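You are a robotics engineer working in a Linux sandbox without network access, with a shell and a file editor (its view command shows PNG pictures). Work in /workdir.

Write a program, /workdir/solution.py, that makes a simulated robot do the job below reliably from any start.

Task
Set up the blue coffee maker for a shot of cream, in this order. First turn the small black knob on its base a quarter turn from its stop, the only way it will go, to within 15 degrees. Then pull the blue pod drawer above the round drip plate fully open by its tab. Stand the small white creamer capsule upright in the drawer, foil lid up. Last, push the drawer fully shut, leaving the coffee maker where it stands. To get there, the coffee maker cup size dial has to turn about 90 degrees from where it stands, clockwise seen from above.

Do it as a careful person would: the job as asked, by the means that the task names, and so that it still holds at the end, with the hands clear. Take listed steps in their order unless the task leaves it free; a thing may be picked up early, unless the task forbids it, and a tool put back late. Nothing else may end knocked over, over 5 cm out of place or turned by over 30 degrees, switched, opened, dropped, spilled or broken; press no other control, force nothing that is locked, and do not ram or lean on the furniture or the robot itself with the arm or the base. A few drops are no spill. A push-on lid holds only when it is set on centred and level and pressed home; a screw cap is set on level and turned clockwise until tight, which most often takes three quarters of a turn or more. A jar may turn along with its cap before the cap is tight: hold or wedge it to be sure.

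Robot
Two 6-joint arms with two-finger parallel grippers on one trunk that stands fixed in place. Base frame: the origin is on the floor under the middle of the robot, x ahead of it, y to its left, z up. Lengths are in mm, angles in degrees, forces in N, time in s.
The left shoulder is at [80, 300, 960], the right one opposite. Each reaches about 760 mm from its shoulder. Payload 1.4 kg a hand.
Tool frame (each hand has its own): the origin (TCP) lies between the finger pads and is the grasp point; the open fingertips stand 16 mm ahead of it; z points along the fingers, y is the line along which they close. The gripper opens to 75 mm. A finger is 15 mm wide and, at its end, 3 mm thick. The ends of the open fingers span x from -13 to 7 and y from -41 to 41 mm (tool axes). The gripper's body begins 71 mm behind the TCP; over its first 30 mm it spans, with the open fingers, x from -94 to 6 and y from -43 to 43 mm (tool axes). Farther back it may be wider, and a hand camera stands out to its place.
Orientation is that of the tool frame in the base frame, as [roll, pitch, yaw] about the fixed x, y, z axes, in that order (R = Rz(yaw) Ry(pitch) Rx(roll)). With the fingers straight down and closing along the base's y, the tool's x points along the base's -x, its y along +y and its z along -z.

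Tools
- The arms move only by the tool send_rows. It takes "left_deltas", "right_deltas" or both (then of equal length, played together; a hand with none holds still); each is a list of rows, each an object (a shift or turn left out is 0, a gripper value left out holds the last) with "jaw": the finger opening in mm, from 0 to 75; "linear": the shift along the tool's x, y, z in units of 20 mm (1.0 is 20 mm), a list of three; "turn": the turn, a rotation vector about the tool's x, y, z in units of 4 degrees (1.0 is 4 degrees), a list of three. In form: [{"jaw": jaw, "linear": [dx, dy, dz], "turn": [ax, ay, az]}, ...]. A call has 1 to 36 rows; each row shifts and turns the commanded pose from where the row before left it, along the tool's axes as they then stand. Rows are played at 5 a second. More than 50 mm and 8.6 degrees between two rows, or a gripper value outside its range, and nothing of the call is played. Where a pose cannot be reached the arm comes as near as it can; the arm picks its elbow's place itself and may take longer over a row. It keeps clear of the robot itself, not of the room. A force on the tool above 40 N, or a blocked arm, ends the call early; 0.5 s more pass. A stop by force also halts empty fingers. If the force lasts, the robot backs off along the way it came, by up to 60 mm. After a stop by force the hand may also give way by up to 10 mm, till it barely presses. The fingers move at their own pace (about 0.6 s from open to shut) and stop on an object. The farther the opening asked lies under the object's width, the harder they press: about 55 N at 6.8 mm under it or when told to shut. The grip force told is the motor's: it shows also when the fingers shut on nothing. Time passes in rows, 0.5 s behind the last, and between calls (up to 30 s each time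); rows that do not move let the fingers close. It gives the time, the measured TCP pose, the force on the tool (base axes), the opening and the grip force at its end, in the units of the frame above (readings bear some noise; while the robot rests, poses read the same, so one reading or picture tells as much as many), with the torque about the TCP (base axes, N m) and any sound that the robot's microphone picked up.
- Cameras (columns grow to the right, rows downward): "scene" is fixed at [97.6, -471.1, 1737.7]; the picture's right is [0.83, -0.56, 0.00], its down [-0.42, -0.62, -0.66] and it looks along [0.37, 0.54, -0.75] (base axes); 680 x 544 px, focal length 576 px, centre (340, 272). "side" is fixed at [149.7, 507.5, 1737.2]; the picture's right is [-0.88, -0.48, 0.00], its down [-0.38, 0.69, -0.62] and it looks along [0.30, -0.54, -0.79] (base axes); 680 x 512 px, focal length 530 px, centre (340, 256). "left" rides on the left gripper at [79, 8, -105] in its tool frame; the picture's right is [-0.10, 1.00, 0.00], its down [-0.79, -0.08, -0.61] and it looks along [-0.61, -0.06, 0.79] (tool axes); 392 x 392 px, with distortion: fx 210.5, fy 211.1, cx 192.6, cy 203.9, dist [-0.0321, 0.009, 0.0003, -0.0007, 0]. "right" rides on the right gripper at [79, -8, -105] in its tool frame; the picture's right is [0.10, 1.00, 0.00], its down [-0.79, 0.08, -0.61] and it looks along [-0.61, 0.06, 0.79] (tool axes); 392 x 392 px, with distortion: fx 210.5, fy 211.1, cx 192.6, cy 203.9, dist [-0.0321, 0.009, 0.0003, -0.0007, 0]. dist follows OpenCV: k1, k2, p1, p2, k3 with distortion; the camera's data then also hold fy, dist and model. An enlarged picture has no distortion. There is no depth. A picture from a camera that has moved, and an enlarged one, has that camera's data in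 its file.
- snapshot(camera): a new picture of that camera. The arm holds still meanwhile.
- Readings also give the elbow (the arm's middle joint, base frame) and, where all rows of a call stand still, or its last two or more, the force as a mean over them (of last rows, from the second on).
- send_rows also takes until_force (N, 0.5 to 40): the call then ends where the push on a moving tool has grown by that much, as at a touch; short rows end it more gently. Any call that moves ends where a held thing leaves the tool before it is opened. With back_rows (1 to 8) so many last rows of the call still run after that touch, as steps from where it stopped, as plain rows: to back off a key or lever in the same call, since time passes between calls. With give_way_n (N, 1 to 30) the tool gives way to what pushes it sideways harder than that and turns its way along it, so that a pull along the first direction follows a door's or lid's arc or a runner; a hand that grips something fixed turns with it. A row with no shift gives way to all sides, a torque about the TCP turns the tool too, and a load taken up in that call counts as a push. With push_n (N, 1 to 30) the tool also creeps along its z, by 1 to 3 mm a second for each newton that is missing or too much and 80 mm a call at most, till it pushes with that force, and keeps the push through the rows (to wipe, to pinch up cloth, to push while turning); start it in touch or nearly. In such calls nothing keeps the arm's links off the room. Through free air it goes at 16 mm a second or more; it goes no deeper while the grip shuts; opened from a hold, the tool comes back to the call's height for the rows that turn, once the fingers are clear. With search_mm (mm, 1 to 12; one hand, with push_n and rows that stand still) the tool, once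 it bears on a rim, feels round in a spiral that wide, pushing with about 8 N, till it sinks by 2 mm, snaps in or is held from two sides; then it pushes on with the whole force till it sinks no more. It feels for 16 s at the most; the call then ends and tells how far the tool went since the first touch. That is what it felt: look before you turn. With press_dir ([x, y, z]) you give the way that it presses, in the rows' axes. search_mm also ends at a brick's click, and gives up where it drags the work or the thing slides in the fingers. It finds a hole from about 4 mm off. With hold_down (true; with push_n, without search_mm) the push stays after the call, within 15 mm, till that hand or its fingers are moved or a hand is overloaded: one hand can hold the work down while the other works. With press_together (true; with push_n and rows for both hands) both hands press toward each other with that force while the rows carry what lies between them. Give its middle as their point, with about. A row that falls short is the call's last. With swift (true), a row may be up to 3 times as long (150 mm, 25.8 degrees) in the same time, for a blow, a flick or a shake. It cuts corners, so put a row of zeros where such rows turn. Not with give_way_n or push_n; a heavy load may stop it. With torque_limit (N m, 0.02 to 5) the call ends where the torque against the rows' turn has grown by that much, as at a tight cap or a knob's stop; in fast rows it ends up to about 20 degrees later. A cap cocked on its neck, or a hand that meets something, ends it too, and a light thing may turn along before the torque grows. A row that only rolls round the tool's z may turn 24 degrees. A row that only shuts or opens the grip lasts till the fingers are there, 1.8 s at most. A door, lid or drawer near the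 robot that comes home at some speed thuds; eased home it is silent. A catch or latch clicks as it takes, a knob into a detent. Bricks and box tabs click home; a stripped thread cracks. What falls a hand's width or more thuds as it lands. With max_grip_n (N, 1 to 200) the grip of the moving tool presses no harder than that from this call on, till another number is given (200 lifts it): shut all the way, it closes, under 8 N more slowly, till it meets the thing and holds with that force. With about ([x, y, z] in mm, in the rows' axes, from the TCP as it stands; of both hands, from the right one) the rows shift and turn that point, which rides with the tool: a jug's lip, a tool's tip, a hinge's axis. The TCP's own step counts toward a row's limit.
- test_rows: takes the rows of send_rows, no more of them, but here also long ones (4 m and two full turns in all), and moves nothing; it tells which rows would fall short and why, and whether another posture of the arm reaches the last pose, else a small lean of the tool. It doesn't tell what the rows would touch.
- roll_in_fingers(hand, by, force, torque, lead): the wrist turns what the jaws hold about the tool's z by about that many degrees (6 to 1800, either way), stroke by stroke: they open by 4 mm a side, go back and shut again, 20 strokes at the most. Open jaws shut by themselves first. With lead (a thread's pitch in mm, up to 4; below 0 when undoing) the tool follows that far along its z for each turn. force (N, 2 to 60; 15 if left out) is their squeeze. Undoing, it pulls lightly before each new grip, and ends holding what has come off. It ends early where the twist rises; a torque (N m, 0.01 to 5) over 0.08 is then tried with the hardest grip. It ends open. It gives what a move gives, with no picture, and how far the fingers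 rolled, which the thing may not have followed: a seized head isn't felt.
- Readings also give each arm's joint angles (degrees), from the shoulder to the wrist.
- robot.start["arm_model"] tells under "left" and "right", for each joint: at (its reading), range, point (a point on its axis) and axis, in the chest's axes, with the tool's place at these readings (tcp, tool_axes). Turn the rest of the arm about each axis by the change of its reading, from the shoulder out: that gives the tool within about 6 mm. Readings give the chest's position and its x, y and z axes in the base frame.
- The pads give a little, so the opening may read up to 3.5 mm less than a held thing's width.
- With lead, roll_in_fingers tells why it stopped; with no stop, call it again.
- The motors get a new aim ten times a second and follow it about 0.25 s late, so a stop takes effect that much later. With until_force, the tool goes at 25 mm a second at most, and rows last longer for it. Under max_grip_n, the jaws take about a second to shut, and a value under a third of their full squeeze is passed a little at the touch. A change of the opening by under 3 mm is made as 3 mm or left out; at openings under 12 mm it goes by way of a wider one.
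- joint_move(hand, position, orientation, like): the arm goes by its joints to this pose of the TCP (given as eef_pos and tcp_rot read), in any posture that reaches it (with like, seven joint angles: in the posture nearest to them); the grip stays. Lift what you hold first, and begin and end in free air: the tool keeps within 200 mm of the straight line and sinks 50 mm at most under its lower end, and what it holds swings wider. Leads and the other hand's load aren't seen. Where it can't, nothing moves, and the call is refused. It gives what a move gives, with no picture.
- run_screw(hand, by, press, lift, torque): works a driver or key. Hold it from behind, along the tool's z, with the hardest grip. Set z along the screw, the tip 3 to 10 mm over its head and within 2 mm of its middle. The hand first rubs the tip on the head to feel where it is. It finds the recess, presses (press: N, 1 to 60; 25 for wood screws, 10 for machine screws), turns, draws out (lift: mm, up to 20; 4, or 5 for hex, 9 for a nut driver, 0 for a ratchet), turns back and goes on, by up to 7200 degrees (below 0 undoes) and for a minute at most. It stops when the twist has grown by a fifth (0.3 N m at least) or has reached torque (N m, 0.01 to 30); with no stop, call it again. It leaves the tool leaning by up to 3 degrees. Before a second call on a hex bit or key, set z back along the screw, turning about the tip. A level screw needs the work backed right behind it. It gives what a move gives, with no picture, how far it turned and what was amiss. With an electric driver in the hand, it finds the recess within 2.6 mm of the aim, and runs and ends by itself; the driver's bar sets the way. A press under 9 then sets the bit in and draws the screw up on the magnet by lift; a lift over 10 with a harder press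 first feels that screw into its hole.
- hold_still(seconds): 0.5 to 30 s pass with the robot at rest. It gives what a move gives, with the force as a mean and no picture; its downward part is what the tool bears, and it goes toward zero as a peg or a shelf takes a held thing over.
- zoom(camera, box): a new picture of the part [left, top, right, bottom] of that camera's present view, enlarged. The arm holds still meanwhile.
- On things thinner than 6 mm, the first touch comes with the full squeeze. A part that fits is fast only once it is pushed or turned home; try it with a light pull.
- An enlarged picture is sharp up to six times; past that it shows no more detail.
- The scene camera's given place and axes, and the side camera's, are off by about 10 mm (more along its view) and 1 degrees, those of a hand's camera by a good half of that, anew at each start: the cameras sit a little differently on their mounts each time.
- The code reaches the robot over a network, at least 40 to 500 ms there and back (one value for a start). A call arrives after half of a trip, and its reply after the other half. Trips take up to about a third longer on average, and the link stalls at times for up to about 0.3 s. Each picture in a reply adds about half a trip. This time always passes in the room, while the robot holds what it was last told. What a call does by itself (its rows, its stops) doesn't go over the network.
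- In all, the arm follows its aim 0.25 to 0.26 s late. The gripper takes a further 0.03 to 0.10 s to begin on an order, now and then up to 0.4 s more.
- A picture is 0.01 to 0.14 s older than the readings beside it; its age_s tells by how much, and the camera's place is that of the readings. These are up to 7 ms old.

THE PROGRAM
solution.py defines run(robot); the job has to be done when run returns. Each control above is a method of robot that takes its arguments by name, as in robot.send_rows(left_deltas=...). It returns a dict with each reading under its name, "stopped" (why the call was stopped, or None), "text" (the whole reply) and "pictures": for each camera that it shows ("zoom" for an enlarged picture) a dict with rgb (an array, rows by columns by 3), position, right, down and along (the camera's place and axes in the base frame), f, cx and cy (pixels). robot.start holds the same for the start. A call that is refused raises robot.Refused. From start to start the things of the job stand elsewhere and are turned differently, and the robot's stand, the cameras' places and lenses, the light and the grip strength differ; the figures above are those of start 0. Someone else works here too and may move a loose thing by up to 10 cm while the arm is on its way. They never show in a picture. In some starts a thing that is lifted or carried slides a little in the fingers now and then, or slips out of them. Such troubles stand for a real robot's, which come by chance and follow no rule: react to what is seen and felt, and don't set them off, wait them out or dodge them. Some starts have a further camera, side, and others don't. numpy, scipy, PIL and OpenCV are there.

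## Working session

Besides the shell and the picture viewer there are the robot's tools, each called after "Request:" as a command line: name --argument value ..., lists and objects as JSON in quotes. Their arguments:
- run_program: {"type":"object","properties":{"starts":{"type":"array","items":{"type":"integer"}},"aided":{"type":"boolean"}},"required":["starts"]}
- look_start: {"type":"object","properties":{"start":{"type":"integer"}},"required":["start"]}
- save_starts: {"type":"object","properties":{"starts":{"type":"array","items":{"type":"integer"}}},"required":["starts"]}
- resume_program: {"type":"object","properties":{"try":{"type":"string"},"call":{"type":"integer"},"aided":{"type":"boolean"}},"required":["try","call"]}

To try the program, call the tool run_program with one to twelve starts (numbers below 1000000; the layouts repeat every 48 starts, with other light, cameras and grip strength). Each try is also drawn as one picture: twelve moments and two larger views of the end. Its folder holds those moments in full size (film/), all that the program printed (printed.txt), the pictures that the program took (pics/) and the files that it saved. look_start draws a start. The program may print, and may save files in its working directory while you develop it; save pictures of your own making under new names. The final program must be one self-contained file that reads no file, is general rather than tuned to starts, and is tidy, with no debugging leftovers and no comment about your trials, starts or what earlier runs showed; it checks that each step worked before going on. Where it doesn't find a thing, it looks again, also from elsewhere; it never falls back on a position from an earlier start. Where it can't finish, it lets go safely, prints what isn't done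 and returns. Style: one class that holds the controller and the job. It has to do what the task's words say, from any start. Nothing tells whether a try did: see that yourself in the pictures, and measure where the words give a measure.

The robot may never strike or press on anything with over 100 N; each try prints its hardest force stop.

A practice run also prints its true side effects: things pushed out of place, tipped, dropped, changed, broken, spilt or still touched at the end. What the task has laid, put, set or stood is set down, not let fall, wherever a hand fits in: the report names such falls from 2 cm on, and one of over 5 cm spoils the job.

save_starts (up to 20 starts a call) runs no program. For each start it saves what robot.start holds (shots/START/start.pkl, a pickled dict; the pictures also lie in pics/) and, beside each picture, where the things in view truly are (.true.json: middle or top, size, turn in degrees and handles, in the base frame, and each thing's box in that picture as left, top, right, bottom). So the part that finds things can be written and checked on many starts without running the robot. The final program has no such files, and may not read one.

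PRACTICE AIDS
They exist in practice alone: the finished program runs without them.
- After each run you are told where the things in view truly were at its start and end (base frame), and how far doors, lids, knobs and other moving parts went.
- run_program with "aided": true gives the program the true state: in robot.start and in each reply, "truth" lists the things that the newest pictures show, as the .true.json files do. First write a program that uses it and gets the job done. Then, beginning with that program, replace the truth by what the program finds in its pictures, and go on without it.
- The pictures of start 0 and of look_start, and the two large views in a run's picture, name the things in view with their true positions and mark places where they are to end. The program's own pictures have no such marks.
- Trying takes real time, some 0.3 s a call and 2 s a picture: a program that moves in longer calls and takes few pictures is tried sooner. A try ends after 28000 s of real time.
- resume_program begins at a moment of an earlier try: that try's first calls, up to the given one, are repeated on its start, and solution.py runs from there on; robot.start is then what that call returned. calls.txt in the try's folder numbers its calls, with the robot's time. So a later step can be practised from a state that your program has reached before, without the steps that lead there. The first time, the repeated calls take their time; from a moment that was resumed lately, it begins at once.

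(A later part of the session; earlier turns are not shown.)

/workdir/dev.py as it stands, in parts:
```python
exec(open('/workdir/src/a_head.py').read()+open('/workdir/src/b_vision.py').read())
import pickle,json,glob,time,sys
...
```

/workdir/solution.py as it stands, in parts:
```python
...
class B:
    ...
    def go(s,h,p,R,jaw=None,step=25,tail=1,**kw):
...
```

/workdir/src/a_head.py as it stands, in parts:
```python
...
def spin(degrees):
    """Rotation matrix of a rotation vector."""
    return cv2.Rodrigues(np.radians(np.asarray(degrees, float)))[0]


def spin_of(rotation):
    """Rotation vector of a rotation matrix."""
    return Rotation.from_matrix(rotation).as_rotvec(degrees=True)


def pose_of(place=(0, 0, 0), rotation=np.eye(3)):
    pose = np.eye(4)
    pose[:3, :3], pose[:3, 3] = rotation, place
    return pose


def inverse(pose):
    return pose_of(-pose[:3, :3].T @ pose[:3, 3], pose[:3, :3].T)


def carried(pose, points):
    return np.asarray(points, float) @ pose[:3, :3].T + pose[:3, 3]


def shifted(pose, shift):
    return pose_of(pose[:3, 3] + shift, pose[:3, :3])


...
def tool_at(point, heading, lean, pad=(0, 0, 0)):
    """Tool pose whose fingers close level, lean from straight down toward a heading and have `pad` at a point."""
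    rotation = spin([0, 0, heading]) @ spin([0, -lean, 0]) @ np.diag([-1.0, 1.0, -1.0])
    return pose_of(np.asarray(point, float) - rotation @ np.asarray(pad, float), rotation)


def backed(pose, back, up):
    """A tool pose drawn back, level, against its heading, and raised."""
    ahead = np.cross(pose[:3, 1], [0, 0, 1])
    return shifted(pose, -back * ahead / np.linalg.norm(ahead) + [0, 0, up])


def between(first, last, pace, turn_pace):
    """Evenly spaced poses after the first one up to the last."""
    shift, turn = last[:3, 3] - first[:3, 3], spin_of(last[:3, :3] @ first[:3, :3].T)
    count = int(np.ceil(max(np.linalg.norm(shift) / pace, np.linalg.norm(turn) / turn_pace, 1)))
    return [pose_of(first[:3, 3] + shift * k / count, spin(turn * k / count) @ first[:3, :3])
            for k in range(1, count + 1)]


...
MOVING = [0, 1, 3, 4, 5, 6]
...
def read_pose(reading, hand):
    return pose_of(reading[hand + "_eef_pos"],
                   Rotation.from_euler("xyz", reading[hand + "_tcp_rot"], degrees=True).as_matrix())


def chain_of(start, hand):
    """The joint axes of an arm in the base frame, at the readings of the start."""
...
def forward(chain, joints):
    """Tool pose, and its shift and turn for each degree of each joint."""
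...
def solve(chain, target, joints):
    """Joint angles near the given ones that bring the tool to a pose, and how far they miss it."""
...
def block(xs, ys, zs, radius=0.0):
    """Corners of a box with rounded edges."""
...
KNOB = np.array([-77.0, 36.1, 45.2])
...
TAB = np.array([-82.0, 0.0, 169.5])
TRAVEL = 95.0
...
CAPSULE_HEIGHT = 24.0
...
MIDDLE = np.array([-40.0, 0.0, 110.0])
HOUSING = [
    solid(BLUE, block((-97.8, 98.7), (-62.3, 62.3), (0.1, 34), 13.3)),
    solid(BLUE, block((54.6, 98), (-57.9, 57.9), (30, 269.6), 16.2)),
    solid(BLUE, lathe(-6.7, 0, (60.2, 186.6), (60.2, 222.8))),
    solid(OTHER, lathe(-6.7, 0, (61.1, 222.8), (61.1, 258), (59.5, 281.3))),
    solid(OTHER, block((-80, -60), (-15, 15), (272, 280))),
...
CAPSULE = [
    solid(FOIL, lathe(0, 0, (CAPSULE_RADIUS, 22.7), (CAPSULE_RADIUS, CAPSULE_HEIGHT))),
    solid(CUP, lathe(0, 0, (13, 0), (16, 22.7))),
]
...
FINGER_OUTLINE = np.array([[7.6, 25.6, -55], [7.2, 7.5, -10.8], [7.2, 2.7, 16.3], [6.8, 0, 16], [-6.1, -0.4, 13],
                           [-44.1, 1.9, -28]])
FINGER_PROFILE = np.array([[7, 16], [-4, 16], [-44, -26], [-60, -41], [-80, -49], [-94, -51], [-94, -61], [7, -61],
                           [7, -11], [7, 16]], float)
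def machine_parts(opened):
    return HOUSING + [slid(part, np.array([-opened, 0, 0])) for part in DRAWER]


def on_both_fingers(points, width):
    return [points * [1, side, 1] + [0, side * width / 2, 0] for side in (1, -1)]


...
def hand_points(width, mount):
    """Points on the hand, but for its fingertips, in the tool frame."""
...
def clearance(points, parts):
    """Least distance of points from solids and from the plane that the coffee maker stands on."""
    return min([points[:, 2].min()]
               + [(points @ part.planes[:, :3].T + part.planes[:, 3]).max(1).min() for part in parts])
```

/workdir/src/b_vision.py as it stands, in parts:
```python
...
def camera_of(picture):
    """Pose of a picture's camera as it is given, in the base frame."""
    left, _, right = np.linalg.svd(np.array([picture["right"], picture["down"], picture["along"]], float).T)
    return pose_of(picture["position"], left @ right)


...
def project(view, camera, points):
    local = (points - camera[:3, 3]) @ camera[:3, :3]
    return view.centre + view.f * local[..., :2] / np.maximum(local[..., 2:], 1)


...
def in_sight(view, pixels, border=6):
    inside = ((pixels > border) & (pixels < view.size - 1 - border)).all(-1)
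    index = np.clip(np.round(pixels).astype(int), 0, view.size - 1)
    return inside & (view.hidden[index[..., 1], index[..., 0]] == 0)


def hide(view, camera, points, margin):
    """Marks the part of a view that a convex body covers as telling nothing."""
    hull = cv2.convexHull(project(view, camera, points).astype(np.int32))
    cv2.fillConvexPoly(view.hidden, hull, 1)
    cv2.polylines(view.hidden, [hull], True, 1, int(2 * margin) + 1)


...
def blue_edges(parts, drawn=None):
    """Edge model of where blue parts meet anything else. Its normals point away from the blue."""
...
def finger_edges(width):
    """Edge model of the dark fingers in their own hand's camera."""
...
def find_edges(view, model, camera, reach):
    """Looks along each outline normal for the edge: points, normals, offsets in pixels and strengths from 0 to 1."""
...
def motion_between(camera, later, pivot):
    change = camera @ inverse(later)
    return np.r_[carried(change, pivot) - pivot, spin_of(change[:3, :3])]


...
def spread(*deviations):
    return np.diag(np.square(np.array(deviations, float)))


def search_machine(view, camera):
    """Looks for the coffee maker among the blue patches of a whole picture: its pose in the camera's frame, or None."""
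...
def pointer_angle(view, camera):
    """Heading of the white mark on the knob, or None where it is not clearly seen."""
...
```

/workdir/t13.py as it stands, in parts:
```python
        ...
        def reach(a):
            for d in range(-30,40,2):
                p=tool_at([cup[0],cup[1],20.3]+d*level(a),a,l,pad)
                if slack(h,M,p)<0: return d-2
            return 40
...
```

```bash
cd /workdir && python3 - <<'EOF'
s=open('src/a_head.py').read()
s=s.replace('''FINGER_PROFILE = np''','''FINGER_BULK = np.vstack([FINGER_OUTLINE, [[-70, 0, -45], [-70, 25, -55], [7, 0, -60], [7, 26, -58]]])
PALM = block((-94, 0), (-65, 65), (-75, -63))
FINGER_PROFILE = np''')
open('src/a_head.py','w').write(s)
EOF
cat > src/c_job.py <<'EOF'

# ---------------------------------------------------------------- the job

SIDES = {"left": 1, "right": -1}
WIDE = 75.0
KNOB_PAD = (2.5, 0, 8)
TAB_PAD = (0, 0, 4)
CAPSULE_PAD = (1, 0, 8)
FLANGE = np.array([0, 0, CAPSULE_HEIGHT - 0.7])


class CoffeeJob:
    """Controller of both arms and the steps of the job. A step that cannot be done raises RuntimeError."""

    def __init__(self, robot):
        self.robot, self.reading = robot, robot.start
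        self.arms = {hand: SimpleNamespace(chain=chain_of(robot.start, hand), calibrated=False, load=None)
                     for hand in SIDES}
        self.fixed = {}
        self.opened = 0.0

    # ------------------------------------------------------------ where the arms are

    def machine(self, hand):
        """The coffee maker's pose in the base frame, as this arm has come to know it."""
        state = self.arms[hand].state
        return pose_of(state[:3], spin([0, 0, state[3]]))

    def joints(self, hand):
        """Joint readings, made to agree with the finer reading of the tool's pose."""
        angles = np.array(self.reading[hand + "_joint angles"], float)[MOVING]
        return solve(self.arms[hand].chain, read_pose(self.reading, hand), angles)[0]

    def tool(self, hand):
        arm = self.arms[hand]
        return inverse(self.machine(hand)) @ forward(arm.chain, self.joints(hand) + arm.state[4:])[0]

    def camera(self, hand):
        return self.tool(hand) @ self.arms[hand].mount

    def width(self, hand):
        return self.reading[hand + "_width"]

    def slack(self, hand, pose):
        """Degrees that the joints keep from their limits at a pose; below zero where it is out of reach."""
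        arm = self.arms[hand]
        joints, miss = solve(arm.chain, self.machine(hand) @ pose, arm.chain.at)
        return min((joints - arm.chain.limits[:, 0]).min(), (arm.chain.limits[:, 1] - joints).min()) - miss

    def room(self, hand, pose, width):
        """Distance of the hand, but for its fingertips, from the coffee maker and the counter."""
        return clearance(carried(pose, hand_points(width, self.arms[hand].given)), machine_parts(self.opened))

    def easiest(self, hand, poses, width):
        """The pose that is both well within reach and well clear of things, and its merit."""
        merits = [min(self.slack(hand, pose), 2 * self.room(hand, pose, width)) for pose in poses]
        return poses[int(np.argmax(merits))], max(merits)

    # ------------------------------------------------------------ moving

    def send(self, hand, rows, **options):
        for first in range(0, len(rows), 36):
            self.reading = self.robot.send_rows(**{hand + "_deltas": rows[first:first + 36]}, **options)
            if self.reading["stopped"]:
                return False
        return True

    def follow(self, hand, poses, jaw=None, **options):
        """Takes the tool through closely spaced poses; tells whether it was not stopped."""
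        arm, machine = self.arms[hand], self.machine(hand)
        joints = self.joints(hand)
        last, rows = forward(arm.chain, joints)[0], []
        for pose in poses:
            joints = solve(arm.chain, machine @ pose, joints + arm.state[4:])[0] - arm.state[4:]
            for aim in between(last, forward(arm.chain, joints)[0], 45, 8):
                step, last = inverse(last) @ aim, aim
                rows.append({"linear": (step[:3, 3] / 20).tolist(), "turn": (spin_of(step[:3, :3]) / 4).tolist()})
        if jaw is not None:
            rows[0]["jaw"] = jaw
        return self.send(hand, rows, **options)

    def move(self, hand, *targets, pace=20, **options):
        """Straight moves through the targets, by `pace` mm a row."""
        corners = [self.tool(hand), *targets]
        return self.follow(hand, [pose for first, last in zip(corners, targets)
                                  for pose in between(first, last, pace, pace / 4)], **options)

    def grip(self, hand, jaw, force=200):
        self.send(hand, [{"jaw": jaw}] + [{}] * 3, max_grip_n=force)
        return self.width(hand)

    def travel(self, hand, target, jaw=None):
        """Goes to a pose by the way that best keeps clear of the coffee maker and the counter."""
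        arm, parts = self.arms[hand], machine_parts(self.opened)
        width = max(self.width(hand), jaw or 0)
        points = np.vstack([hand_points(width, arm.given), *on_both_fingers(FINGER_OUTLINE, width)]
                           + ([] if arm.load is None else [carried(arm.load, part.corners) for part in CAPSULE]))

        def cost(first, last):
            poses = between(first, last, 25, 12)
            risk = np.mean([np.exp(-max(clearance(carried(pose, points), parts), -30) / 6) for pose in poses])
            return (np.linalg.norm(last[:3, 3] - first[:3, 3]) + len(poses)) * (1 + 100 * risk)

        start, corners = self.tool(hand), []
        for end in (start, target):
            asides = [backed(end, back, up) for back, up in ((0, 70), (0, 190), (60, 0), (60, 60), (130, 50))]
            corners.append([(end, 0)] + [(pose, cost(end, pose)) for pose in asides if self.slack(hand, pose) > 0])
        ways = [(first, last, out + cost(first, last) + back) for (first, out), (last, back) in itertools.product(*corners)]
        first, last, _ = min(ways, key=lambda way: way[2])
        if not self.move(hand, first, last, target, pace=25, jaw=jaw):
            raise RuntimeError(f"the {hand} arm was stopped on its way")

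    def settle(self, hand, target, tolerance=1.2, look=None):
        """Corrects the pose until the tool is on target, looking in between; gives the distance that is left."""
        for turn in range(7):
            if look and turn in (0, 2, 4):
                look(hand)
            tool = self.tool(hand)
            miss = np.linalg.norm(target[:3, 3] - tool[:3, 3])
            if turn == 6 or miss < tolerance and np.linalg.norm(spin_of(target[:3, :3] @ tool[:3, :3].T)) < 1.5:
                return miss
            self.move(hand, target, pace=6)

    def raised(self, hand):
        """Resting pose above and before the counter."""
        side = SIDES[hand]
        return inverse(self.machine(hand)) @ tool_at([370, 280 * side, 1090], -10 * side, 55)

    def lift_from_start(self, hand):
        halfway = inverse(self.machine(hand)) @ tool_at([330, 290 * SIDES[hand], 965], 0, 25)
        if not self.move(hand, halfway, self.raised(hand), pace=25):
            raise RuntimeError(f"the {hand} arm could not be raised")

    # ------------------------------------------------------------ seeing

    def zoom(self, camera, box):
        return view_of(self.robot.zoom(camera=camera, box=[int(round(edge)) for edge in box])["pictures"]["zoom"])

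    def close_up(self, name, point, half):
        """Enlarged view round a point from a fixed camera or a hand's; None where the point is out of its view."""
        camera, lens = self.fixed[name] if name in self.fixed else self.camera(name), self.lenses[name]
        centre, depth = project(lens, camera, point), (point - camera[:3, 3]) @ camera[:3, 2]
        if depth < 40 or not in_sight(lens, centre):
            return None
        half = np.clip(half * lens.f / depth, lens.size[1] / 14, lens.size[1] / 2 - 1)
        centre = np.clip(centre, half, lens.size - half)
        view = self.zoom(name, np.r_[centre - half, centre + half])
        if name in self.arms:
            self.hide_own_hand(name, view)
        return view

    def hide_own_hand(self, hand, view):
        arm = self.arms[hand]
        bodies = on_both_fingers(FINGER_BULK, self.width(hand)) + [PALM]
        if arm.load is not None:
            bodies.append(carried(arm.load, np.vstack([part.corners for part in CAPSULE])))
        for body in bodies:
            hide(view, arm.mount, body, view.f / 60)

    def find_machine(self):
        """Places the fixed cameras in the coffee maker's frame and gives both arms a first idea of where it stands."""
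        pictures = self.robot.start["pictures"]
        self.lenses = {name: view_of(picture) for name, picture in pictures.items()}
        places = []
        for name in [name for name in pictures if name not in SIDES]:
            camera = search_machine(self.lenses[name], camera_of(pictures[name]))
            if camera is not None:
                self.fixed[name] = camera
                self.refit(name)
                places.append(camera_of(pictures[name]) @ inverse(self.fixed[name]))
        if not places:
            raise RuntimeError("the coffee maker was not found")
        place = np.mean(places, axis=0)
        for hand, arm in self.arms.items():
            arm.mount = arm.given = inverse(read_pose(self.robot.start, hand)) @ camera_of(pictures[hand])
            arm.state = np.r_[place[:3, 3], np.degrees(np.arctan2(place[1, 0], place[0, 0])), 0, 1, -1, 2, 0, 0]
            arm.covariance, arm.looked_from = spread(18, 18, 14, 1.5, 1.5, 1.5, 1.5, 2.5, 2.5, 2.5), arm.chain.at

    def refit(self, name):
        """Places a fixed camera anew from an enlarged picture; gives that view, or None where the fit is poor."""
        view = self.close_up(name, np.array([-30.0, 0, 140]), 190)
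        if view is None:
            return None
        found = fit(view, blue_edges(HOUSING + machine_parts(self.opened)[len(HOUSING):], range(len(HOUSING))),
                    self.fixed[name], spread(12, 12, 8, 0.7, 0.7, 3), 30, scales=(0.98, 1, 1.02))
        if found.quality < 0.35:
            return None
        self.fixed[name] = found.camera
        return view

    def calibrate(self, hand):
        """Finds from the outline of the open fingers how the hand's camera truly sits."""
        arm = self.arms[hand]
        view = self.zoom(hand, (96, 122, 296, 322))
        found = fit(view, finger_edges(self.width(hand)), arm.given, spread(9, 9, 9, 0.5, 0.5, 0.5), 0.14 * view.f,
                    scales=(0.88, 0.94, 1, 1.06, 1.12))
        if found.quality > 0.5:
            arm.mount, arm.calibrated = found.camera, True

    def look(self, hand):
        """Fits the coffee maker in the hand's camera and corrects the arm's model by it; gives the view or None."""
        arm, joints = self.arms[hand], self.joints(hand)
        drift = 0.1 + 0.02 * np.abs(joints - arm.looked_from)
        arm.covariance = arm.covariance + spread(0.7, 0.7, 0.5, 0.15, *drift)
        arm.looked_from = joints
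        view = self.zoom(hand, np.r_[0, 0, self.lenses[hand].size])
        self.hide_own_hand(hand, view)
        prior, state, slopes = self.camera(hand), arm.state, []
        for nudge in 0.1 * np.eye(len(state)):
            arm.state = state + nudge
            slopes.append(motion_between(prior, self.camera(hand), MIDDLE) / 0.1)
        arm.state, slopes = state, np.array(slopes).T
        expected = slopes @ arm.covariance @ slopes.T
        unsure = np.sqrt(np.trace(expected[:3, :3])) > 15
        found = fit(view, blue_edges(machine_parts(self.opened)), prior, expected, 48 if unsure else 15,
                    1.06 ** np.arange(-3, 4) if unsure else (0.97, 1, 1.03), (-5, 0, 5) if unsure else (0,))
        if found.quality < 0.35 or found.count < 40:
            return None
        gain = arm.covariance @ slopes.T @ np.linalg.inv(expected)
        for _ in range(3):
            arm.state = arm.state + gain @ motion_between(self.camera(hand), found.camera, MIDDLE)
        left = np.linalg.inv(np.linalg.inv(expected) + found.information)
        arm.covariance = arm.covariance - gain @ (expected - left) @ gain.T
        return view

    def get_bearings(self, hand):
        """Raises an arm and learns its camera's mount and its joints' errors from a few views of the coffee maker."""
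        side, seen = SIDES[hand], 0
        self.lift_from_start(hand)
        for point, heading, lean in (((-220, 90, 175), -25, 62), ((-195, 25, 150), -8, 60), ((-185, 75, 115), -35, 55),
                                     ((-210, 0, 200), 0, 72)):
            self.travel(hand, tool_at(np.multiply(point, [1, side, 1]), heading * side, lean), WIDE)
            if not self.arms[hand].calibrated:
                self.calibrate(hand)
            seen += self.arms[hand].calibrated and self.look(hand) is not None
            if seen == 2:
                return
        raise RuntimeError(f"the {hand} hand's camera did not make out the coffee maker")

    def read_dial(self):
        """Heading of the knob's mark, or None."""
        angles = []
        for name in self.fixed:
            view = self.close_up(name, KNOB, 40)
            angles.append(view and pointer_angle(view, self.fixed[name]))
        return angles

    # ------------------------------------------------------------ the steps

    def stroke(self, first, degrees):
        """Takes the knob from one heading, turns it clockwise and lets go."""
        hand, lean = "left", 65
        pose = tool_at(KNOB, first, lean, KNOB_PAD)
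        self.move(hand, pose, pace=8)
        self.settle(hand, pose, look=self.look)
        self.grip(hand, 0, 20)
        self.follow(hand, [tool_at(KNOB, heading, lean, KNOB_PAD) for heading in np.linspace(first, first - degrees, 12)[1:]])
        self.grip(hand, 32)

    def turn_dial(self):
        hand = "left"
        print(self.read_dial())
        near = backed(tool_at(KNOB, -15, 65, KNOB_PAD), 45, 25)
        self.travel(hand, near, 32)
        self.settle(hand, near, 3, self.look)
        for _ in range(3):
            self.stroke(-15, 30)
            self.follow(hand, [tool_at(KNOB, heading, 65, KNOB_PAD) for heading in np.linspace(-45, -15, 8)[1:]])
        self.move(hand, near, pace=10)
        self.travel(hand, tool_at((-195, 25, 150), -8, 60))
        print(self.read_dial())

    def slide_drawer(self, goal):
        hand = "left"
        grasp = tool_at(TAB - [self.opened, 0, 0], -8, 80, TAB_PAD)
        near = backed(grasp, 45, 0)
        self.travel(hand, near, 45)
        self.settle(hand, near, 3, self.look)
        self.move(hand, grasp, pace=8)
        self.settle(hand, grasp, look=self.look)
        self.grip(hand, 0, 30)
        for k in range(10):
            self.move(hand, shifted(grasp, [(self.opened - goal) * (k + 1) / 9.5, 0, 0]), pace=5)
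        self.opened = goal
        self.grip(hand, 45)
        self.move(hand, backed(self.tool(hand), 45, 0))
        self.look(hand)

    def run(self):
        self.find_machine()
        self.get_bearings("left")
        self.turn_dial()
        self.slide_drawer(TRAVEL)
        self.travel("left", tool_at((-215, 0, 260), 0, 60), WIDE)
        self.look("left")
        self.travel("left", tool_at((-235, 100, 130), -40, 65), WIDE)
        self.look("left")
        self.travel("left", self.raised("left"))
        for name in self.fixed:
            self.refit(name)
            self.close_up(name, np.array([-100.0, 0, 170]), 90)
        self.slide_drawer(0)
        self.travel("left", self.raised("left"))


def run(robot):
    CoffeeJob(robot).run()
EOF
cat > src/z_debug.py <<'EOF'


# ---- development wrapper
import pickle, traceback, time
np.set_printoptions(precision=1, suppress=True, linewidth=200)
_N = [0]; _LOG = []
def _overlay(view, model, camera, tag):
    im = np.clip(view.rgb, 0, 255).astype(np.uint8)[..., ::-1].copy()
    im[view.hidden > 0] = im[view.hidden > 0] * 0.85 + np.array([0, 0, 25])
    p, n, o, s = find_edges(view, model, camera, 3)
    for q, oo, ss in zip(project(view, camera, p), o, s):
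        cv2.circle(im, tuple(int(x + 0.5) for x in q), 1, (0, 255, 0) if ss > 0.5 and abs(oo) < 1.6 else (0, 0, 255), -1)
    cv2.putText(im, tag, (3, 14), 0, 0.45, (0, 255, 255), 1)
    return im
_fit = fit
def fit(view, model, prior, *a, **k):
    f = _fit(view, model, prior, *a, **k); _N[0] += 1
    who = traceback.extract_stack()[-2].name
    print('   fit#%d %s q%.2f n%d motion' % (_N[0], who, f.quality, f.count), motion_between(prior, f.camera, model.pivot))
    cv2.imwrite('fit%03d.jpg' % _N[0], _overlay(view, model, f.camera, '%d %s %.2f' % (_N[0], who, f.quality)))
    _LOG.append(dict(n=_N[0], who=who, rgb=view.raw, f=view.f, centre=view.centre, hidden=np.packbits(view.hidden), prior=prior, camera=f.camera, quality=f.quality, opened=_JOB[0].opened))
    return f
_view_of = view_of
def view_of(picture):
    v = _view_of(picture); v.raw = picture['rgb']; return v
_JOB = [None]
def _hl(T):
    return '%s h%.1f l%.1f r%.1f' % (T[:3, 3], np.degrees(np.arctan2(T[1, 1], T[0, 1])) - 90, np.degrees(np.arccos(-T[2, 2])), np.degrees(np.arcsin(T[2, 1])))
class Dev(CoffeeJob):
    def send(self, hand, rows, **options):
        ok = super().send(hand, rows, **options); r = self.reading
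        snd = [l for l in r['text'].split('\n') if 'sound' in l.lower()]
        print('t%.1f %s %s n%d' % (r['t'], traceback.extract_stack()[-3].name if traceback.extract_stack()[-2].name != 'grip' else 'grip', hand[0], len(rows)), _hl(self.tool(hand)), 'F', np.array(r[hand + '_wrist_force']), 'w', r[hand + '_width'], r[hand + '_gripper_force'], r['stopped'] or '', *snd)
        return ok
    def look(self, hand):
        a = self.tool(hand); v = super().look(hand); b = self.tool(hand)
        print('      look', hand[0], 'FAILED' if v is None else '', 'shift', (b - a)[:3, 3], spin_of(b[:3, :3] @ a[:3, :3].T), 'state', self.arms[hand].state)
        return v
def run(robot):
    job = _JOB[0] = Dev(robot); t0 = time.process_time()
    try: job.run()
    finally:
        pickle.dump(_LOG, open('fits.pkl', 'wb')); print('cpu %.0f' % (time.process_time() - t0))
EOF
cat > mk.sh <<'EOF'
#!/bin/bash
cd /workdir
{ cat src/a_head.py; echo; cat src/b_vision.py; cat src/c_job.py; for f in "$@"; do cat $f; done; } > solution.py
python3 -m py_compile solution.py
EOF
chmod +x mk.sh; ./mk.sh src/z_debug.py
```

```text
(no output)
```

Request:
run_program --starts '[0]' --aided true

```text
start 0: the program ran to its end; ended at 138 s after 110 calls; force stops 0; side effects: none; picture: runs/007_start0/film.png
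truly, at the start (base frame, mm): coffee maker cup size dial middle [569.0, 49.0, 997.0], turned to 0.0 degrees (shut 0.0, open 120.0); coffee maker pod drawer middle [610.0, 8.0, 1119.0], slid to 0.0 (shut 0.0, open 95.0); plain creamer cup middle [629.0, -141.0, 962.0], turned -18.0 degrees; sideboard drawer middle [581.0, 205.0, 804.0], slid to 0.0 (shut 0.0, open 254.0); mug middle [589.0, 450.0, 1002.0], turned 0.0 degrees; silicone bar mat middle [625.0, 225.0, 951.0], turned 0.0 degrees; coffee maker brew button middle [559.0, -24.0, 989.0], slid to -0.0 (shut 0.0, open 3.0); mug middle [695.0, 332.0, 1001.0], turned -75.0 degrees; coffee maker middle [641.0, 4.0, 1088.0], turned -97.0 degrees
truly, at the end (base frame, mm): coffee maker cup size dial middle [575.0, 56.0, 997.0], turned to 85.2 degrees (shut 0.0, open 120.0); coffee maker pod drawer middle [614.0, 13.0, 1119.0], slid to 0.1 (shut 0.0, open 95.0); plain creamer cup middle [629.0, -141.0, 962.0], turned -18.0 degrees; inside of the coffee maker pod drawer top [634.0, 10.0, 1111.0], turned -100.0 degrees; mug middle [589.0, 449.0, 1002.0], turned 0.0 degrees; silicone bar mat middle [626.0, 224.0, 951.0], turned 0.0 degrees; mug middle [695.0, 331.0, 1002.0], turned -75.0 degrees; coffee maker brew button middle [561.0, -17.0, 989.0], slid to -0.0 (shut 0.0, open 3.0); sideboard drawer middle [581.0, 205.0, 804.0], slid to 0.0 (shut 0.0, open 254.0); coffee maker water lid middle [637.0, 9.0, 1229.0], turned to -0.0 degrees (shut 0.0, open 100.0); quail figurine middle [683.0, 550.0, 1025.0], turned 170.0 degrees; coffee maker middle [645.0, 8.0, 1088.0], turned -100.0 degrees; lattice panel middle [803.0, 220.0, 1115.0], turned -90.0 degrees
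truly, parts that move: coffee maker cup size dial turns from 0 (shut) to 120 (open) degrees: 0 at the start, 0 to 85.2 on the way, 85.2 at the end; coffee maker pod drawer slides from 0 (shut) to 95 (open) mm: 0 at the start, 0 to 95 on the way, 0.1 at the end; sideboard drawer slides from 0 (shut) to 254 (open) mm: 0 at the start, 0 to 0 on the way, 0 at the end; coffee maker brew button slides from 0 (shut) to 3 (open) mm: -0 at the start, -0 to -0 on the way, -0 at the end; coffee maker water lid turns from 0 (shut) to 100 (open) degrees: -0 at the start, -0 to -0 on the way, -0 at the end; air conditioner front grille turns from 0 (shut) to 85 (open) degrees: -0 at the start, -0 to -0 on the way, -0 at the end
.5  2.3 -1.9  0.   0.1  0.3]
      look l  shift [-1.6 -1.5  1.6] [-0.  -0.1 -0.3] state [626.1   1.  952.   -6.7  -0.3   1.1   0.3   5.1  -0.3  -0.6]
t112.0 move l n2 [-182.4   -1.4  172. ] h-8.6 l80.3 r-0.2 F [-4.1  2.2 -1.1] w 44.5 0.1 
t112.8 move l n1 [-180.5   -0.4  171. ] h-8.3 l80.1 r-0.2 F [-1.6  0.4 -1.1] w 44.5 0.0 
   fit#24 look q0.38 n139 motion [ 0.7  0.9 -0.6  0.   0.   0.2]
      look l  shift [-0.7 -0.4  0.6] [-0.  -0.  -0.2] state [626.2   1.1 951.8  -6.6  -0.2   1.    0.3   5.1  -0.3  -0.6]
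t113.8 move l n1 [-181.2   -0.6  171.4] h-8.3 l80.1 r-0.2 F [-3.1  1.1 -0.2] w 44.5 0.1 
t114.6 move l n1 [-179.6    0.8  171. ] h-7.7 l80.4 r0.1 F [-1.6  0.4  0.5] w 44.5 0.2 
   fit#25 look q0.40 n135 motion [ 0.7  0.2 -1.1  0.   0.   0.1]
      look l  shift [-0.8  0.1  1. ] [-0.  -0.  -0.1] state [626.5   1.  951.6  -6.6  -0.1   0.9   0.3   5.2  -0.4  -0.6]
t115.7 move l n1 [-180.1    0.7  171.9] h-7.8 l80.4 r-0.0 F [-3.   1.9 -0.5] w 44.5 0.0 
t116.5 move l n1 [-180.7    0.8  170.4] h-7.8 l80.0 r0.1 F [-2.   1.4 -0.6] w 44.5 0.1 
t118.8 grip l n4 [-180.6    1.3  170.3] h-7.6 l80.0 r-0.1 F [-1.2 -0.1  0.9] w 26.2 25.6 
t119.8 move l n2 [-172.2    1.2  170.2] h-7.3 l80.0 r-0.2 F [-4.3  1.2  0.3] w 25.8 26.5 
t121.0 move l n3 [-160.6    2.   170.2] h-7.5 l80.0 r-0.3 F [-3.9  1.  -0.5] w 25.8 26.2 
t121.9 move l n2 [-150.2    1.9  169.9] h-7.5 l80.1 r-0.3 F [-4.9  1.2 -1.2] w 25.8 25.5 
t122.9 move l n2 [-141.6    1.7  169.5] h-7.6 l80.2 r-0.4 F [-4.6  1.9  0.3] w 25.8 25.5 
t124.1 move l n3 [-129.5    1.6  170. ] h-7.4 l79.8 r-0.1 F [-0.8 -1.9  0.4] w 25.8 25.8 
t125.1 move l n2 [-120.1    1.7  169.7] h-7.4 l79.8 r-0.1 F [-4.2  2.  -1. ] w 25.8 26.0 
t126.0 move l n2 [-110.6    1.6  169.7] h-7.7 l79.9 r-0.0 F [-5.   2.8 -1.2] w 25.8 25.3 
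t127.0 move l n2 [-101.     0.2  169.6] h-7.9 l80.1 r-0.1 F [-6.2  2.9 -0.8] w 25.8 26.2 
t128.2 move l n3 [-94.8   2.9 169.3] h-7.9 l78.9 r0.8 F [-10.6   6.8  -3.5] w 25.8 26.1 
t129.9 move l n3 [-85.4   4.3 176.3] h-8.1 l79.7 r1.7 F [-10.    6.    1.7] w 24.5 25.9 
t131.4 grip l n4 [-84.9   1.2 175.1] h-8.8 l79.6 r1.6 F [-10.5   5.   -0.6] w 44.5 0.6 
t132.8 move l n3 [-118.1    1.5  163.7] h-11.1 l79.9 r1.4 F [ 6.7 -5.3  2.9] w 44.5 0.3 
   fit#26 look q0.30 n137 motion [-0.1 -0.5  3.5 -0.2 -0.3 -0.1]
      look l FAILED shift [0. 0. 0.] [0. 0. 0.] state [626.5   1.  951.6  -6.6  -0.1   0.9   0.3   5.2  -0.4  -0.6]
t137.5 move l n14 [-282.6  243.2  139.3] h-4.1 l56.0 r-0.3 F [ 2.1 -1.9  2.3] w 44.5 0.0 
cpu 21
```

```bash
cd /workdir && cut -c1-170 runs/007_start0/printed.txt | head -135; ls runs/007_start0
```

```text
   fit#1 refit q0.71 n334 motion [ 0.6 -0.6 -0.4 -0.3 -0.1 -0.2]
   fit#2 refit q0.62 n330 motion [ 3.6 -2.5 -6.3  0.5  0.6 -0. ]
t9.2 move l n11 [-318.5  254.1  138.8] h-2.9 l53.5 r-0.3 F [ 1.9 -0.6  0.1] w 75.1 0.1 
t12.5 move l n10 [-221.    93.6  181.3] h-24.8 l62.8 r0.6 F [-2.6  2.3 -2.1] w 75.1 0.0 
   fit#3 calibrate q0.91 n85 motion [-3.  -3.5  1.1  0.1 -0.1  0.1]
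   fit#4 look q0.69 n163 motion [-16.2   2.9  41.4  -1.4  -3.5   0. ]
      look l  shift [ 18.5  -3.6 -29.2] [ 1.4  3.5 -0. ] state [635.3  -4.2 951.1  -6.8  -0.    2.6  -0.    3.3   0.2  -0.2]
t15.2 move l n5 [-193.5   23.1  154.7] h-8.6 l60.7 r-0.1 F [-3.2  4.3 -4.8] w 75.1 0.0 
   fit#5 look q0.79 n162 motion [-1.9 -2.7 -0.1 -0.4 -0.4 -0.1]
      look l  shift [2.2 2.  1.4] [0.4 0.4 0.1] state [632.5  -3.5 948.8  -7.   -0.4   2.4  -0.    3.8  -0.2  -0.5]
[None, np.float64(61.09057131688986)]
t18.8 move l n7 [-129.3   45.6   80.4] h-14.7 l65.1 r0.2 F [ 0.  -0.3  2.4] w 31.6 0.1 
   fit#6 look q0.46 n141 motion [-0.4  2.5 -2.4  0.1  0.1  0.1]
      look l  shift [ 0.5 -2.5  2.1] [-0.1 -0.1 -0.1] state [631.2  -2.  949.1  -6.9  -0.2   2.2  -0.2   4.1  -0.   -0.4]
t20.1 move l n2 [-125.8   50.6   75.6] h-14.8 l65.0 r0.0 F [-0.4  0.3  2.1] w 31.6 0.1 
t22.1 move l n7 [-86.1  39.   46.8] h-15.2 l64.5 r-0.2 F [-5.5  2.   0.2] w 31.6 0.0 
   fit#7 look q0.55 n114 motion [-0.6  0.2 -1.8  0.   0.2 -0.1]
      look l  shift [ 0.7 -0.3  1.7] [-0.  -0.2  0.1] state [630.3  -1.2 950.1  -7.   -0.2   1.9  -0.3   4.3   0.1  -0.4]
t23.1 move l n1 [-81.2  37.4  49.8] h-15.1 l65.0 r-0.2 F [-5.   1.7 -1. ] w 31.6 0.0 
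t23.9 move l n1 [-81.1  37.2  50.6] h-15.2 l65.1 r0.1 F [ 0.9 -1.2  0.8] w 31.6 0.0 
   fit#8 look q0.50 n117 motion [-0.5 -0.4  0.6 -0.1  0.  -0.1]
      look l  shift [ 0.5  0.4 -0.6] [ 0.1 -0.   0.1] state [630.2  -1.2 950.8  -7.   -0.2   1.9  -0.3   4.3   0.1  -0.5]
t25.0 move l n1 [-81.6  37.4  48.8] h-15.1 l64.9 r0.2 F [ 2.4 -1.5 -0.5] w 31.6 0.0 
t25.8 move l n1 [-82.3  36.2  48.7] h-14.9 l64.9 r0.2 F [ 0.6 -1.1 -0.8] w 31.6 0.0 
   fit#9 look q0.48 n115 motion [-1.  -1.7  0.5 -0.  -0.  -0.1]
      look l  shift [ 0.9  1.7 -0.4] [0.  0.  0.1] state [629.7  -1.5 951.1  -7.   -0.4   1.9  -0.3   4.3   0.1  -0.5]
t26.8 move l n1 [-82.6  39.8  49.4] h-14.8 l65.0 r-0.1 F [ 3.6 -3.3 -0.1] w 31.6 0.1 
t27.6 move l n1 [-83.3  39.3  48.8] h-14.9 l64.8 r-0.1 F [ 5.7 -4.   0.3] w 31.6 0.0 
t29.8 grip l n4 [-83.5  38.2  48.6] h-14.9 l64.7 r-0.1 F [ 2.9  0.2 -0.3] w 19.4 16.8 
t32.6 stroke l n11 [-81.9  42.1  47.1] h-43.4 l64.6 r0.6 F [ 0.2 -2.  -2.1] w 19.4 16.5 
t34.2 grip l n4 [-83.6  39.4  51.2] h-44.7 l65.0 r-0.1 F [-1.6  0.1 -2.2] w 32.6 0.1 
t36.1 turn_dial l n7 [-81.2  40.5  49.3] h-15.4 l64.7 r0.1 F [ 6.2 -1.2  0.1] w 32.6 0.1 
t36.9 move l n1 [-82.6  36.8  49.8] h-15.0 l64.8 r0.3 F [ 4.4 -2.7  0.4] w 32.6 0.1 
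   fit#10 look q0.51 n118 motion [-0.5 -0.7  0.6 -0.  -0.  -0.1]
      look l  shift [ 0.4  0.7 -0.6] [0.  0.  0.1] state [629.4  -1.7 951.3  -7.   -0.4   2.   -0.3   4.3   0.2  -0.5]
t38.0 move l n1 [-82.4  38.   52.9] h-14.9 l65.3 r-0.1 F [ 4.2 -2.   1.4] w 32.6 0.1 
t38.8 move l n1 [-83.5  37.4  50.4] h-15.0 l65.2 r-0.0 F [ 3.5 -1.2 -0.5] w 32.6 0.0 
   fit#11 look q0.52 n117 motion [-0.2  0.  -0.5  0.   0.1 -0. ]
      look l  shift [ 0.3 -0.1  0.4] [-0.  -0.1  0. ] state [629.4  -1.7 951.4  -7.   -0.4   2.   -0.3   4.2   0.2  -0.5]
t41.4 grip l n4 [-83.1  38.   51. ] h-14.8 l65.3 r0.1 F [ 3.6 -1.8 -0.2] w 19.4 16.4 
t44.2 stroke l n11 [-81.   42.1  49.1] h-43.6 l65.3 r0.6 F [-1.8 -0.4  0.9] w 19.4 16.7 
t45.8 grip l n4 [-83.1  39.2  51.6] h-44.8 l65.3 r-0.1 F [-0.7 -0.5 -1.8] w 32.6 0.0 
t47.8 turn_dial l n7 [-81.5  39.1  48.9] h-15.5 l64.4 r0.2 F [ 2.1  0.4 -0.3] w 32.6 0.2 
t48.6 move l n1 [-82.6  37.9  52. ] h-15.0 l65.1 r-0.1 F [ 7.1 -5.3  0.7] w 32.6 0.0 
   fit#12 look q0.52 n118 motion [ 0.1  0.5  0.5 -0.   0.   0. ]
      look l  shift [-0.1 -0.5 -0.5] [ 0. -0. -0.] state [629.6  -1.6 951.7  -7.   -0.4   2.   -0.3   4.1   0.2  -0.5]
t51.2 grip l n4 [-82.8  37.4  50.8] h-14.9 l65.1 r0.1 F [ 4.5 -1.9  0.4] w 19.4 16.4 
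t54.1 stroke l n11 [-80.7  41.6  48.7] h-43.7 l65.5 r0.5 F [-8.2  0.3 -0.4] w 19.4 15.9 
t55.7 grip l n4 [-83.9  38.5  48.8] h-44.9 l65.5 r-0.1 F [-2.6  0.5 -3.7] w 32.6 0.0 
t57.7 turn_dial l n7 [-80.9  39.9  51.3] h-15.1 l64.7 r0.1 F [ 3.7  0.1 -0.2] w 32.6 0.1 
t59.5 move l n6 [-123.6   49.    82.1] h-15.3 l65.8 r0.1 F [ 6.6 -1.5  1.7] w 32.6 0.1 
t62.1 move l n7 [-197.1   25.4  144.2] h-8.2 l59.5 r-0.1 F [ 0.4  0.3 -2.1] w 32.6 0.0 
[np.float64(-24.772009756412043), np.float64(-25.62013637273763)]
t65.3 move l n8 [-135.2    4.9  179. ] h-7.8 l81.1 r-0.7 F [-5.7  4.2 -4.9] w 44.5 0.0 
   fit#13 look q0.46 n130 motion [ 0.5  3.8  2.8 -0.2 -0.3  0.4]
      look l  shift [-0.1 -3.4 -2.3] [ 0.2  0.3 -0.4] state [629.8  -1.2 951.   -7.1  -0.2   2.3  -0.4   4.2  -0.2  -0.6]
t66.6 move l n2 [-131.1    6.5  170.9] h-7.9 l80.1 r-0.0 F [-2.5  1.5 -1.8] w 44.5 0.0 
t68.4 move l n6 [-91.8   2.8 169.6] h-7.8 l78.8 r0.5 F [-9.8  4.5 -2.4] w 44.5 0.0 
   fit#14 look q0.43 n139 motion [ 1.   0.7 -1.   0.1  0.   0.1]
      look l  shift [-1.  -0.5  0.9] [-0.1 -0.  -0.1] state [629.4  -1.1 951.5  -7.   -0.1   2.1  -0.4   4.4  -0.1  -0.5]
t69.7 move l n2 [-86.6   2.  174.9] h-7.5 l80.1 r0.6 F [-11.4   6.2  -1.1] w 44.5 0.8 
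t70.5 move l n1 [-84.8   1.8 176.3] h-7.5 l80.7 r0.2 F [-6.1  0.9  3.8] w 44.5 1.0 
   fit#15 look q0.34 n142 motion [ 1.2  1.5  2.1 -0.1 -0.2  0.2]
      look l FAILED shift [0. 0. 0.] [0. 0. 0.] state [629.4  -1.1 951.5  -7.   -0.1   2.1  -0.4   4.4  -0.1  -0.5]
t71.8 move l n2 [-84.4   1.4 176.2] h-7.5 l80.9 r0.0 F [-6.4  3.2  3.7] w 44.5 0.2 
t72.8 move l n2 [-83.6   1.3 176.6] h-7.6 l81.3 r-0.5 F [-6.   1.5  4.6] w 44.5 0.4 
   fit#16 look q0.36 n143 motion [ 0.6  1.5  2.  -0.1 -0.1 -0. ]
      look l  shift [-0.5 -1.7 -1.9] [0.1 0.1 0. ] state [629.9  -0.7 951.6  -7.1   0.    2.3  -0.3   4.3  -0.   -0.5]
t73.9 move l n1 [-84.   -0.3 174.8] h-7.9 l81.3 r-0.5 F [-4.9 -0.2  6.3] w 44.5 1.1 
t74.7 move l n1 [-84.3  -0.2 174.6] h-8.4 l81.0 r-0.5 F [-4.4  0.7  4.5] w 44.5 0.5 
t76.8 grip l n4 [-83.3   6.2 171.1] h-7.6 l80.2 r-0.5 F [-7.3  2.8  2.5] w 24.8 27.1 
t78.0 move l n3 [-89.5   5.6 166.9] h-7.0 l79.8 r-0.1 F [ 3.5 -1.   5.2] w 24.5 26.1 
t79.9 move l n4 [-98.5   4.7 167.4] h-6.7 l80.5 r-0.5 F [4.  0.8 3. ] w 24.5 27.0 
t81.3 move l n4 [-115.3    5.7  168.1] h-6.8 l79.9 r-0.2 F [ 5.3 -0.2  3.1] w 24.5 26.5 
t82.4 move l n3 [-125.6    5.8  168.5] h-7.0 l79.7 r-0.1 F [6.  0.6 1.9] w 24.5 27.2 
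t83.6 move l n3 [-134.     5.8  169. ] h-7.0 l79.4 r0.2 F [ 6.4 -0.1  4. ] w 24.5 27.5 
t84.8 move l n3 [-147.7    6.3  169.6] h-7.2 l79.6 r0.2 F [5.1 1.3 3.8] w 24.5 27.1 
t86.0 move l n3 [-155.2    4.   170.8] h-7.3 l79.8 r0.5 F [7.  2.  2.1] w 24.5 27.7 
t87.1 move l n3 [-166.5    4.5  171. ] h-7.4 l80.2 r0.2 F [4.4 2.9 3.8] w 24.5 27.2 
t88.3 move l n3 [-174.8    3.7  171.3] h-7.3 l80.2 r0.2 F [5.9 1.9 4.7] w 24.5 26.9 
t89.5 move l n3 [-183.8    4.4  171.4] h-7.5 l80.1 r0.1 F [5.2 2.6 3.7] w 24.5 27.7 
t91.1 grip l n4 [-191.4  -14.6  168.6] h-12.5 l79.6 r-0.1 F [2.3 3.2 1.3] w 44.9 1.7 
t92.2 move l n3 [-244.4  -21.6  156.8] h-17.7 l77.1 r-0.2 F [ 3.  -3.5  1.1] w 44.5 0.1 
   fit#17 look q0.53 n185 motion [-2.4 -6.8  2.3 -0.3 -0.1 -0.3]
      look l  shift [ 2.5  5.6 -2. ] [0.3 0.1 0.3] state [627.6  -0.4 951.3  -6.7  -0.2   2.    0.2   4.3   0.4  -0.6]
t95.0 move l n8 [-220.2   -2.2  261.4] h-1.5 l60.0 r-0.6 F [-3.1  3.8 -6.5] w 74.5 0.1 
   fit#18 look q0.71 n141 motion [ 4.   1.  -2.9  0.4 -0.1  0.3]
      look l  shift [-3.7  1.   3.2] [-0.4  0.1 -0.3] state [627.2   0.4 951.9  -6.8  -0.3   1.4  -0.    5.1  -0.2  -0.6]
t98.3 move l n9 [-233.6  101.2  128. ] h-39.3 l64.2 r-0.2 F [ 2.6 -0.8  2.4] w 74.5 0.0 
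   fit#19 look q0.63 n179 motion [-0.3  1.5  0.9  0.1 -0.   0.2]
      look l  shift [ 0.7 -0.7 -1. ] [-0.1  0.  -0.2] state [626.9   0.5 952.1  -6.8  -0.2   1.5   0.1   4.8  -0.3  -0.6]
t102.0 move l n9 [-289.   246.9  133.6] h-3.8 l54.8 r-0.1 F [ 0.8 -1.6 -0.3] w 74.5 0.1 
   fit#20 refit q0.70 n332 motion [-0.2 -0.7 -0.   0.  -0.1  0.3]
   fit#21 refit q0.67 n304 motion [-0.5 -0.6  0.   0.   0.1  0.2]
t107.6 move l n13 [-223.8   11.6  172.6] h-7.4 l80.3 r0.0 F [-1.3  1.5  0.7] w 44.5 0.1 
   fit#22 look q0.56 n164 motion [-1.  -3.9  1.8 -0.1 -0.2 -0.3]
      look l  shift [ 1.1  2.9 -1.2] [0.1 0.2 0.3] state [626.6   0.5 952.2  -6.8  -0.6   1.4   0.3   4.9  -0.4  -0.6]
t109.0 move l n2 [-224.6    7.   172.4] h-8.0 l80.1 r0.1 F [ 0.5 -0.5  0.3] w 44.5 0.2 
t110.7 move l n6 [-184.7   -1.7  168.8] h-8.2 l79.6 r0.3 F [-3.   2.7 -3.5] w 44.5 0.1 
   fit#23 look q0.49 n147 motion [ 1.5  2.3 -1.9  0.   0.1  0.3]
      look l  shift [-1.6 -1.5  1.6] [-0.  -0.1 -0.3] state [626.1   1.  952.   -6.7  -0.3   1.1   0.3   5.1  -0.3  -0.6]
t112.0 move l n2 [-182.4   -1.4  172. ] h-8.6 l80.3 r-0.2 F [-4.1  2.2 -1.1] w 44.5 0.1 
t112.8 move l n1 [-180.5   -0.4  171. ] h-8.3 l80.1 r-0.2 F [-1.6  0.4 -1.1] w 44.5 0.0 
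   fit#24 look q0.38 n139 motion [ 0.7  0.9 -0.6  0.   0.   0.2]
      look l  shift [-0.7 -0.4  0.6] [-0.  -0.  -0.2] state [626.2   1.1 951.8  -6.6  -0.2   1.    0.3   5.1  -0.3  -0.6]
t113.8 move l n1 [-181.2   -0.6  171.4] h-8.3 l80.1 r-0.2 F [-3.1  1.1 -0.2] w 44.5 0.1 
t114.6 move l n1 [-179.6    0.8  171. ] h-7.7 l80.4 r0.1 F [-1.6  0.4  0.5] w 44.5 0.2 
   fit#25 look q0.40 n135 motion [ 0.7  0.2 -1.1  0.   0.   0.1]
      look l  shift [-0.8  0.1  1. ] [-0.  -0.  -0.1] state [626.5   1.  951.6  -6.6  -0.1   0.9   0.3   5.2  -0.4  -0.6]
t115.7 move l n1 [-180.1    0.7  171.9] h-7.8 l80.4 r-0.0 F [-3.   1.9 -0.5] w 44.5 0.0 
t116.5 move l n1 [-180.7    0.8  170.4] h-7.8 l80.0 r0.1 F [-2.   1.4 -0.6] w 44.5 0.1 
t118.8 grip l n4 [-180.6    1.3  170.3] h-7.6 l80.0 r-0.1 F [-1.2 -0.1  0.9] w 26.2 25.6 
t119.8 move l n2 [-172.2    1.2  170.2] h-7.3 l80.0 r-0.2 F [-4.3  1.2  0.3] w 25.8 26.5 
t121.0 move l n3 [-160.6    2.   170.2] h-7.5 l80.0 r-0.3 F [-3.9  1.  -0.5] w 25.8 26.2 
t121.9 move l n2 [-150.2    1.9  169.9] h-7.5 l80.1 r-0.3 F [-4.9  1.2 -1.2] w 25.8 25.5 
t122.9 move l n2 [-141.6    1.7  169.5] h-7.6 l80.2 r-0.4 F [-4.6  1.9  0.3] w 25.8 25.5 
t124.1 move l n3 [-129.5    1.6  170. ] h-7.4 l79.8 r-0.1 F [-0.8 -1.9  0.4] w 25.8 25.8 
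t125.1 move l n2 [-120.1    1.7  169.7] h-7.4 l79.8 r-0.1 F [-4.2  2.  -1. ] w 25.8 26.0 
t126.0 move l n2 [-110.6    1.6  169.7] h-7.7 l79.9 r-0.0 F [-5.   2.8 -1.2] w 25.8 25.3 
t127.0 move l n2 [-101.     0.2  169.6] h-7.9 l80.1 r-0.1 F [-6.2  2.9 -0.8] w 25.8 26.2 
t128.2 move l n3 [-94.8   2.9 169.3] h-7.9 l78.9 r0.8 F [-10.6   6.8  -3.5] w 25.8 26.1 
t129.9 move l n3 [-85.4   4.3 176.3] h-8.1 l79.7 r1.7 F [-10.    6.    1.7] w 24.5 25.9 
t131.4 grip l n4 [-84.9   1.2 175.1] h-8.8 l79.6 r1.6 F [-10.5   5.   -0.6] w 44.5 0.6 
t132.8 move l n3 [-118.1    1.5  163.7] h-11.1 l79.9 r1.4 F [ 6.7 -5.3  2.9] w 44.5 0.3 
   fit#26 look q0.30 n137 motion [-0.1 -0.5  3.5 -0.2 -0.3 -0.1]
      look l FAILED shift [0. 0. 0.] [0. 0. 0.] state [626.5   1.  951.6  -6.6  -0.1   0.9   0.3   5.2  -0.4  -0.6]
t137.5 move l n14 [-282.6  243.2  139.3] h-4.1 l56.0 r-0.3 F [ 2.1 -1.9  2.3] w 44.5 0.0 
cpu 21
calls.txt
film
film.png
fit001.jpg
fit002.jpg
fit003.jpg
fit004.jpg
fit005.jpg
fit006.jpg
fit007.jpg
fit008.jpg
fit009.jpg
fit010.jpg
fit011.jpg
fit012.jpg
fit013.jpg
fit014.jpg
fit015.jpg
fit016.jpg
fit017.jpg
fit018.jpg
fit019.jpg
fit020.jpg
fit021.jpg
fit022.jpg
fit023.jpg
fit024.jpg
fit025.jpg
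fit026.jpg
fits.pkl
pics
printed.txt
solution.py
```

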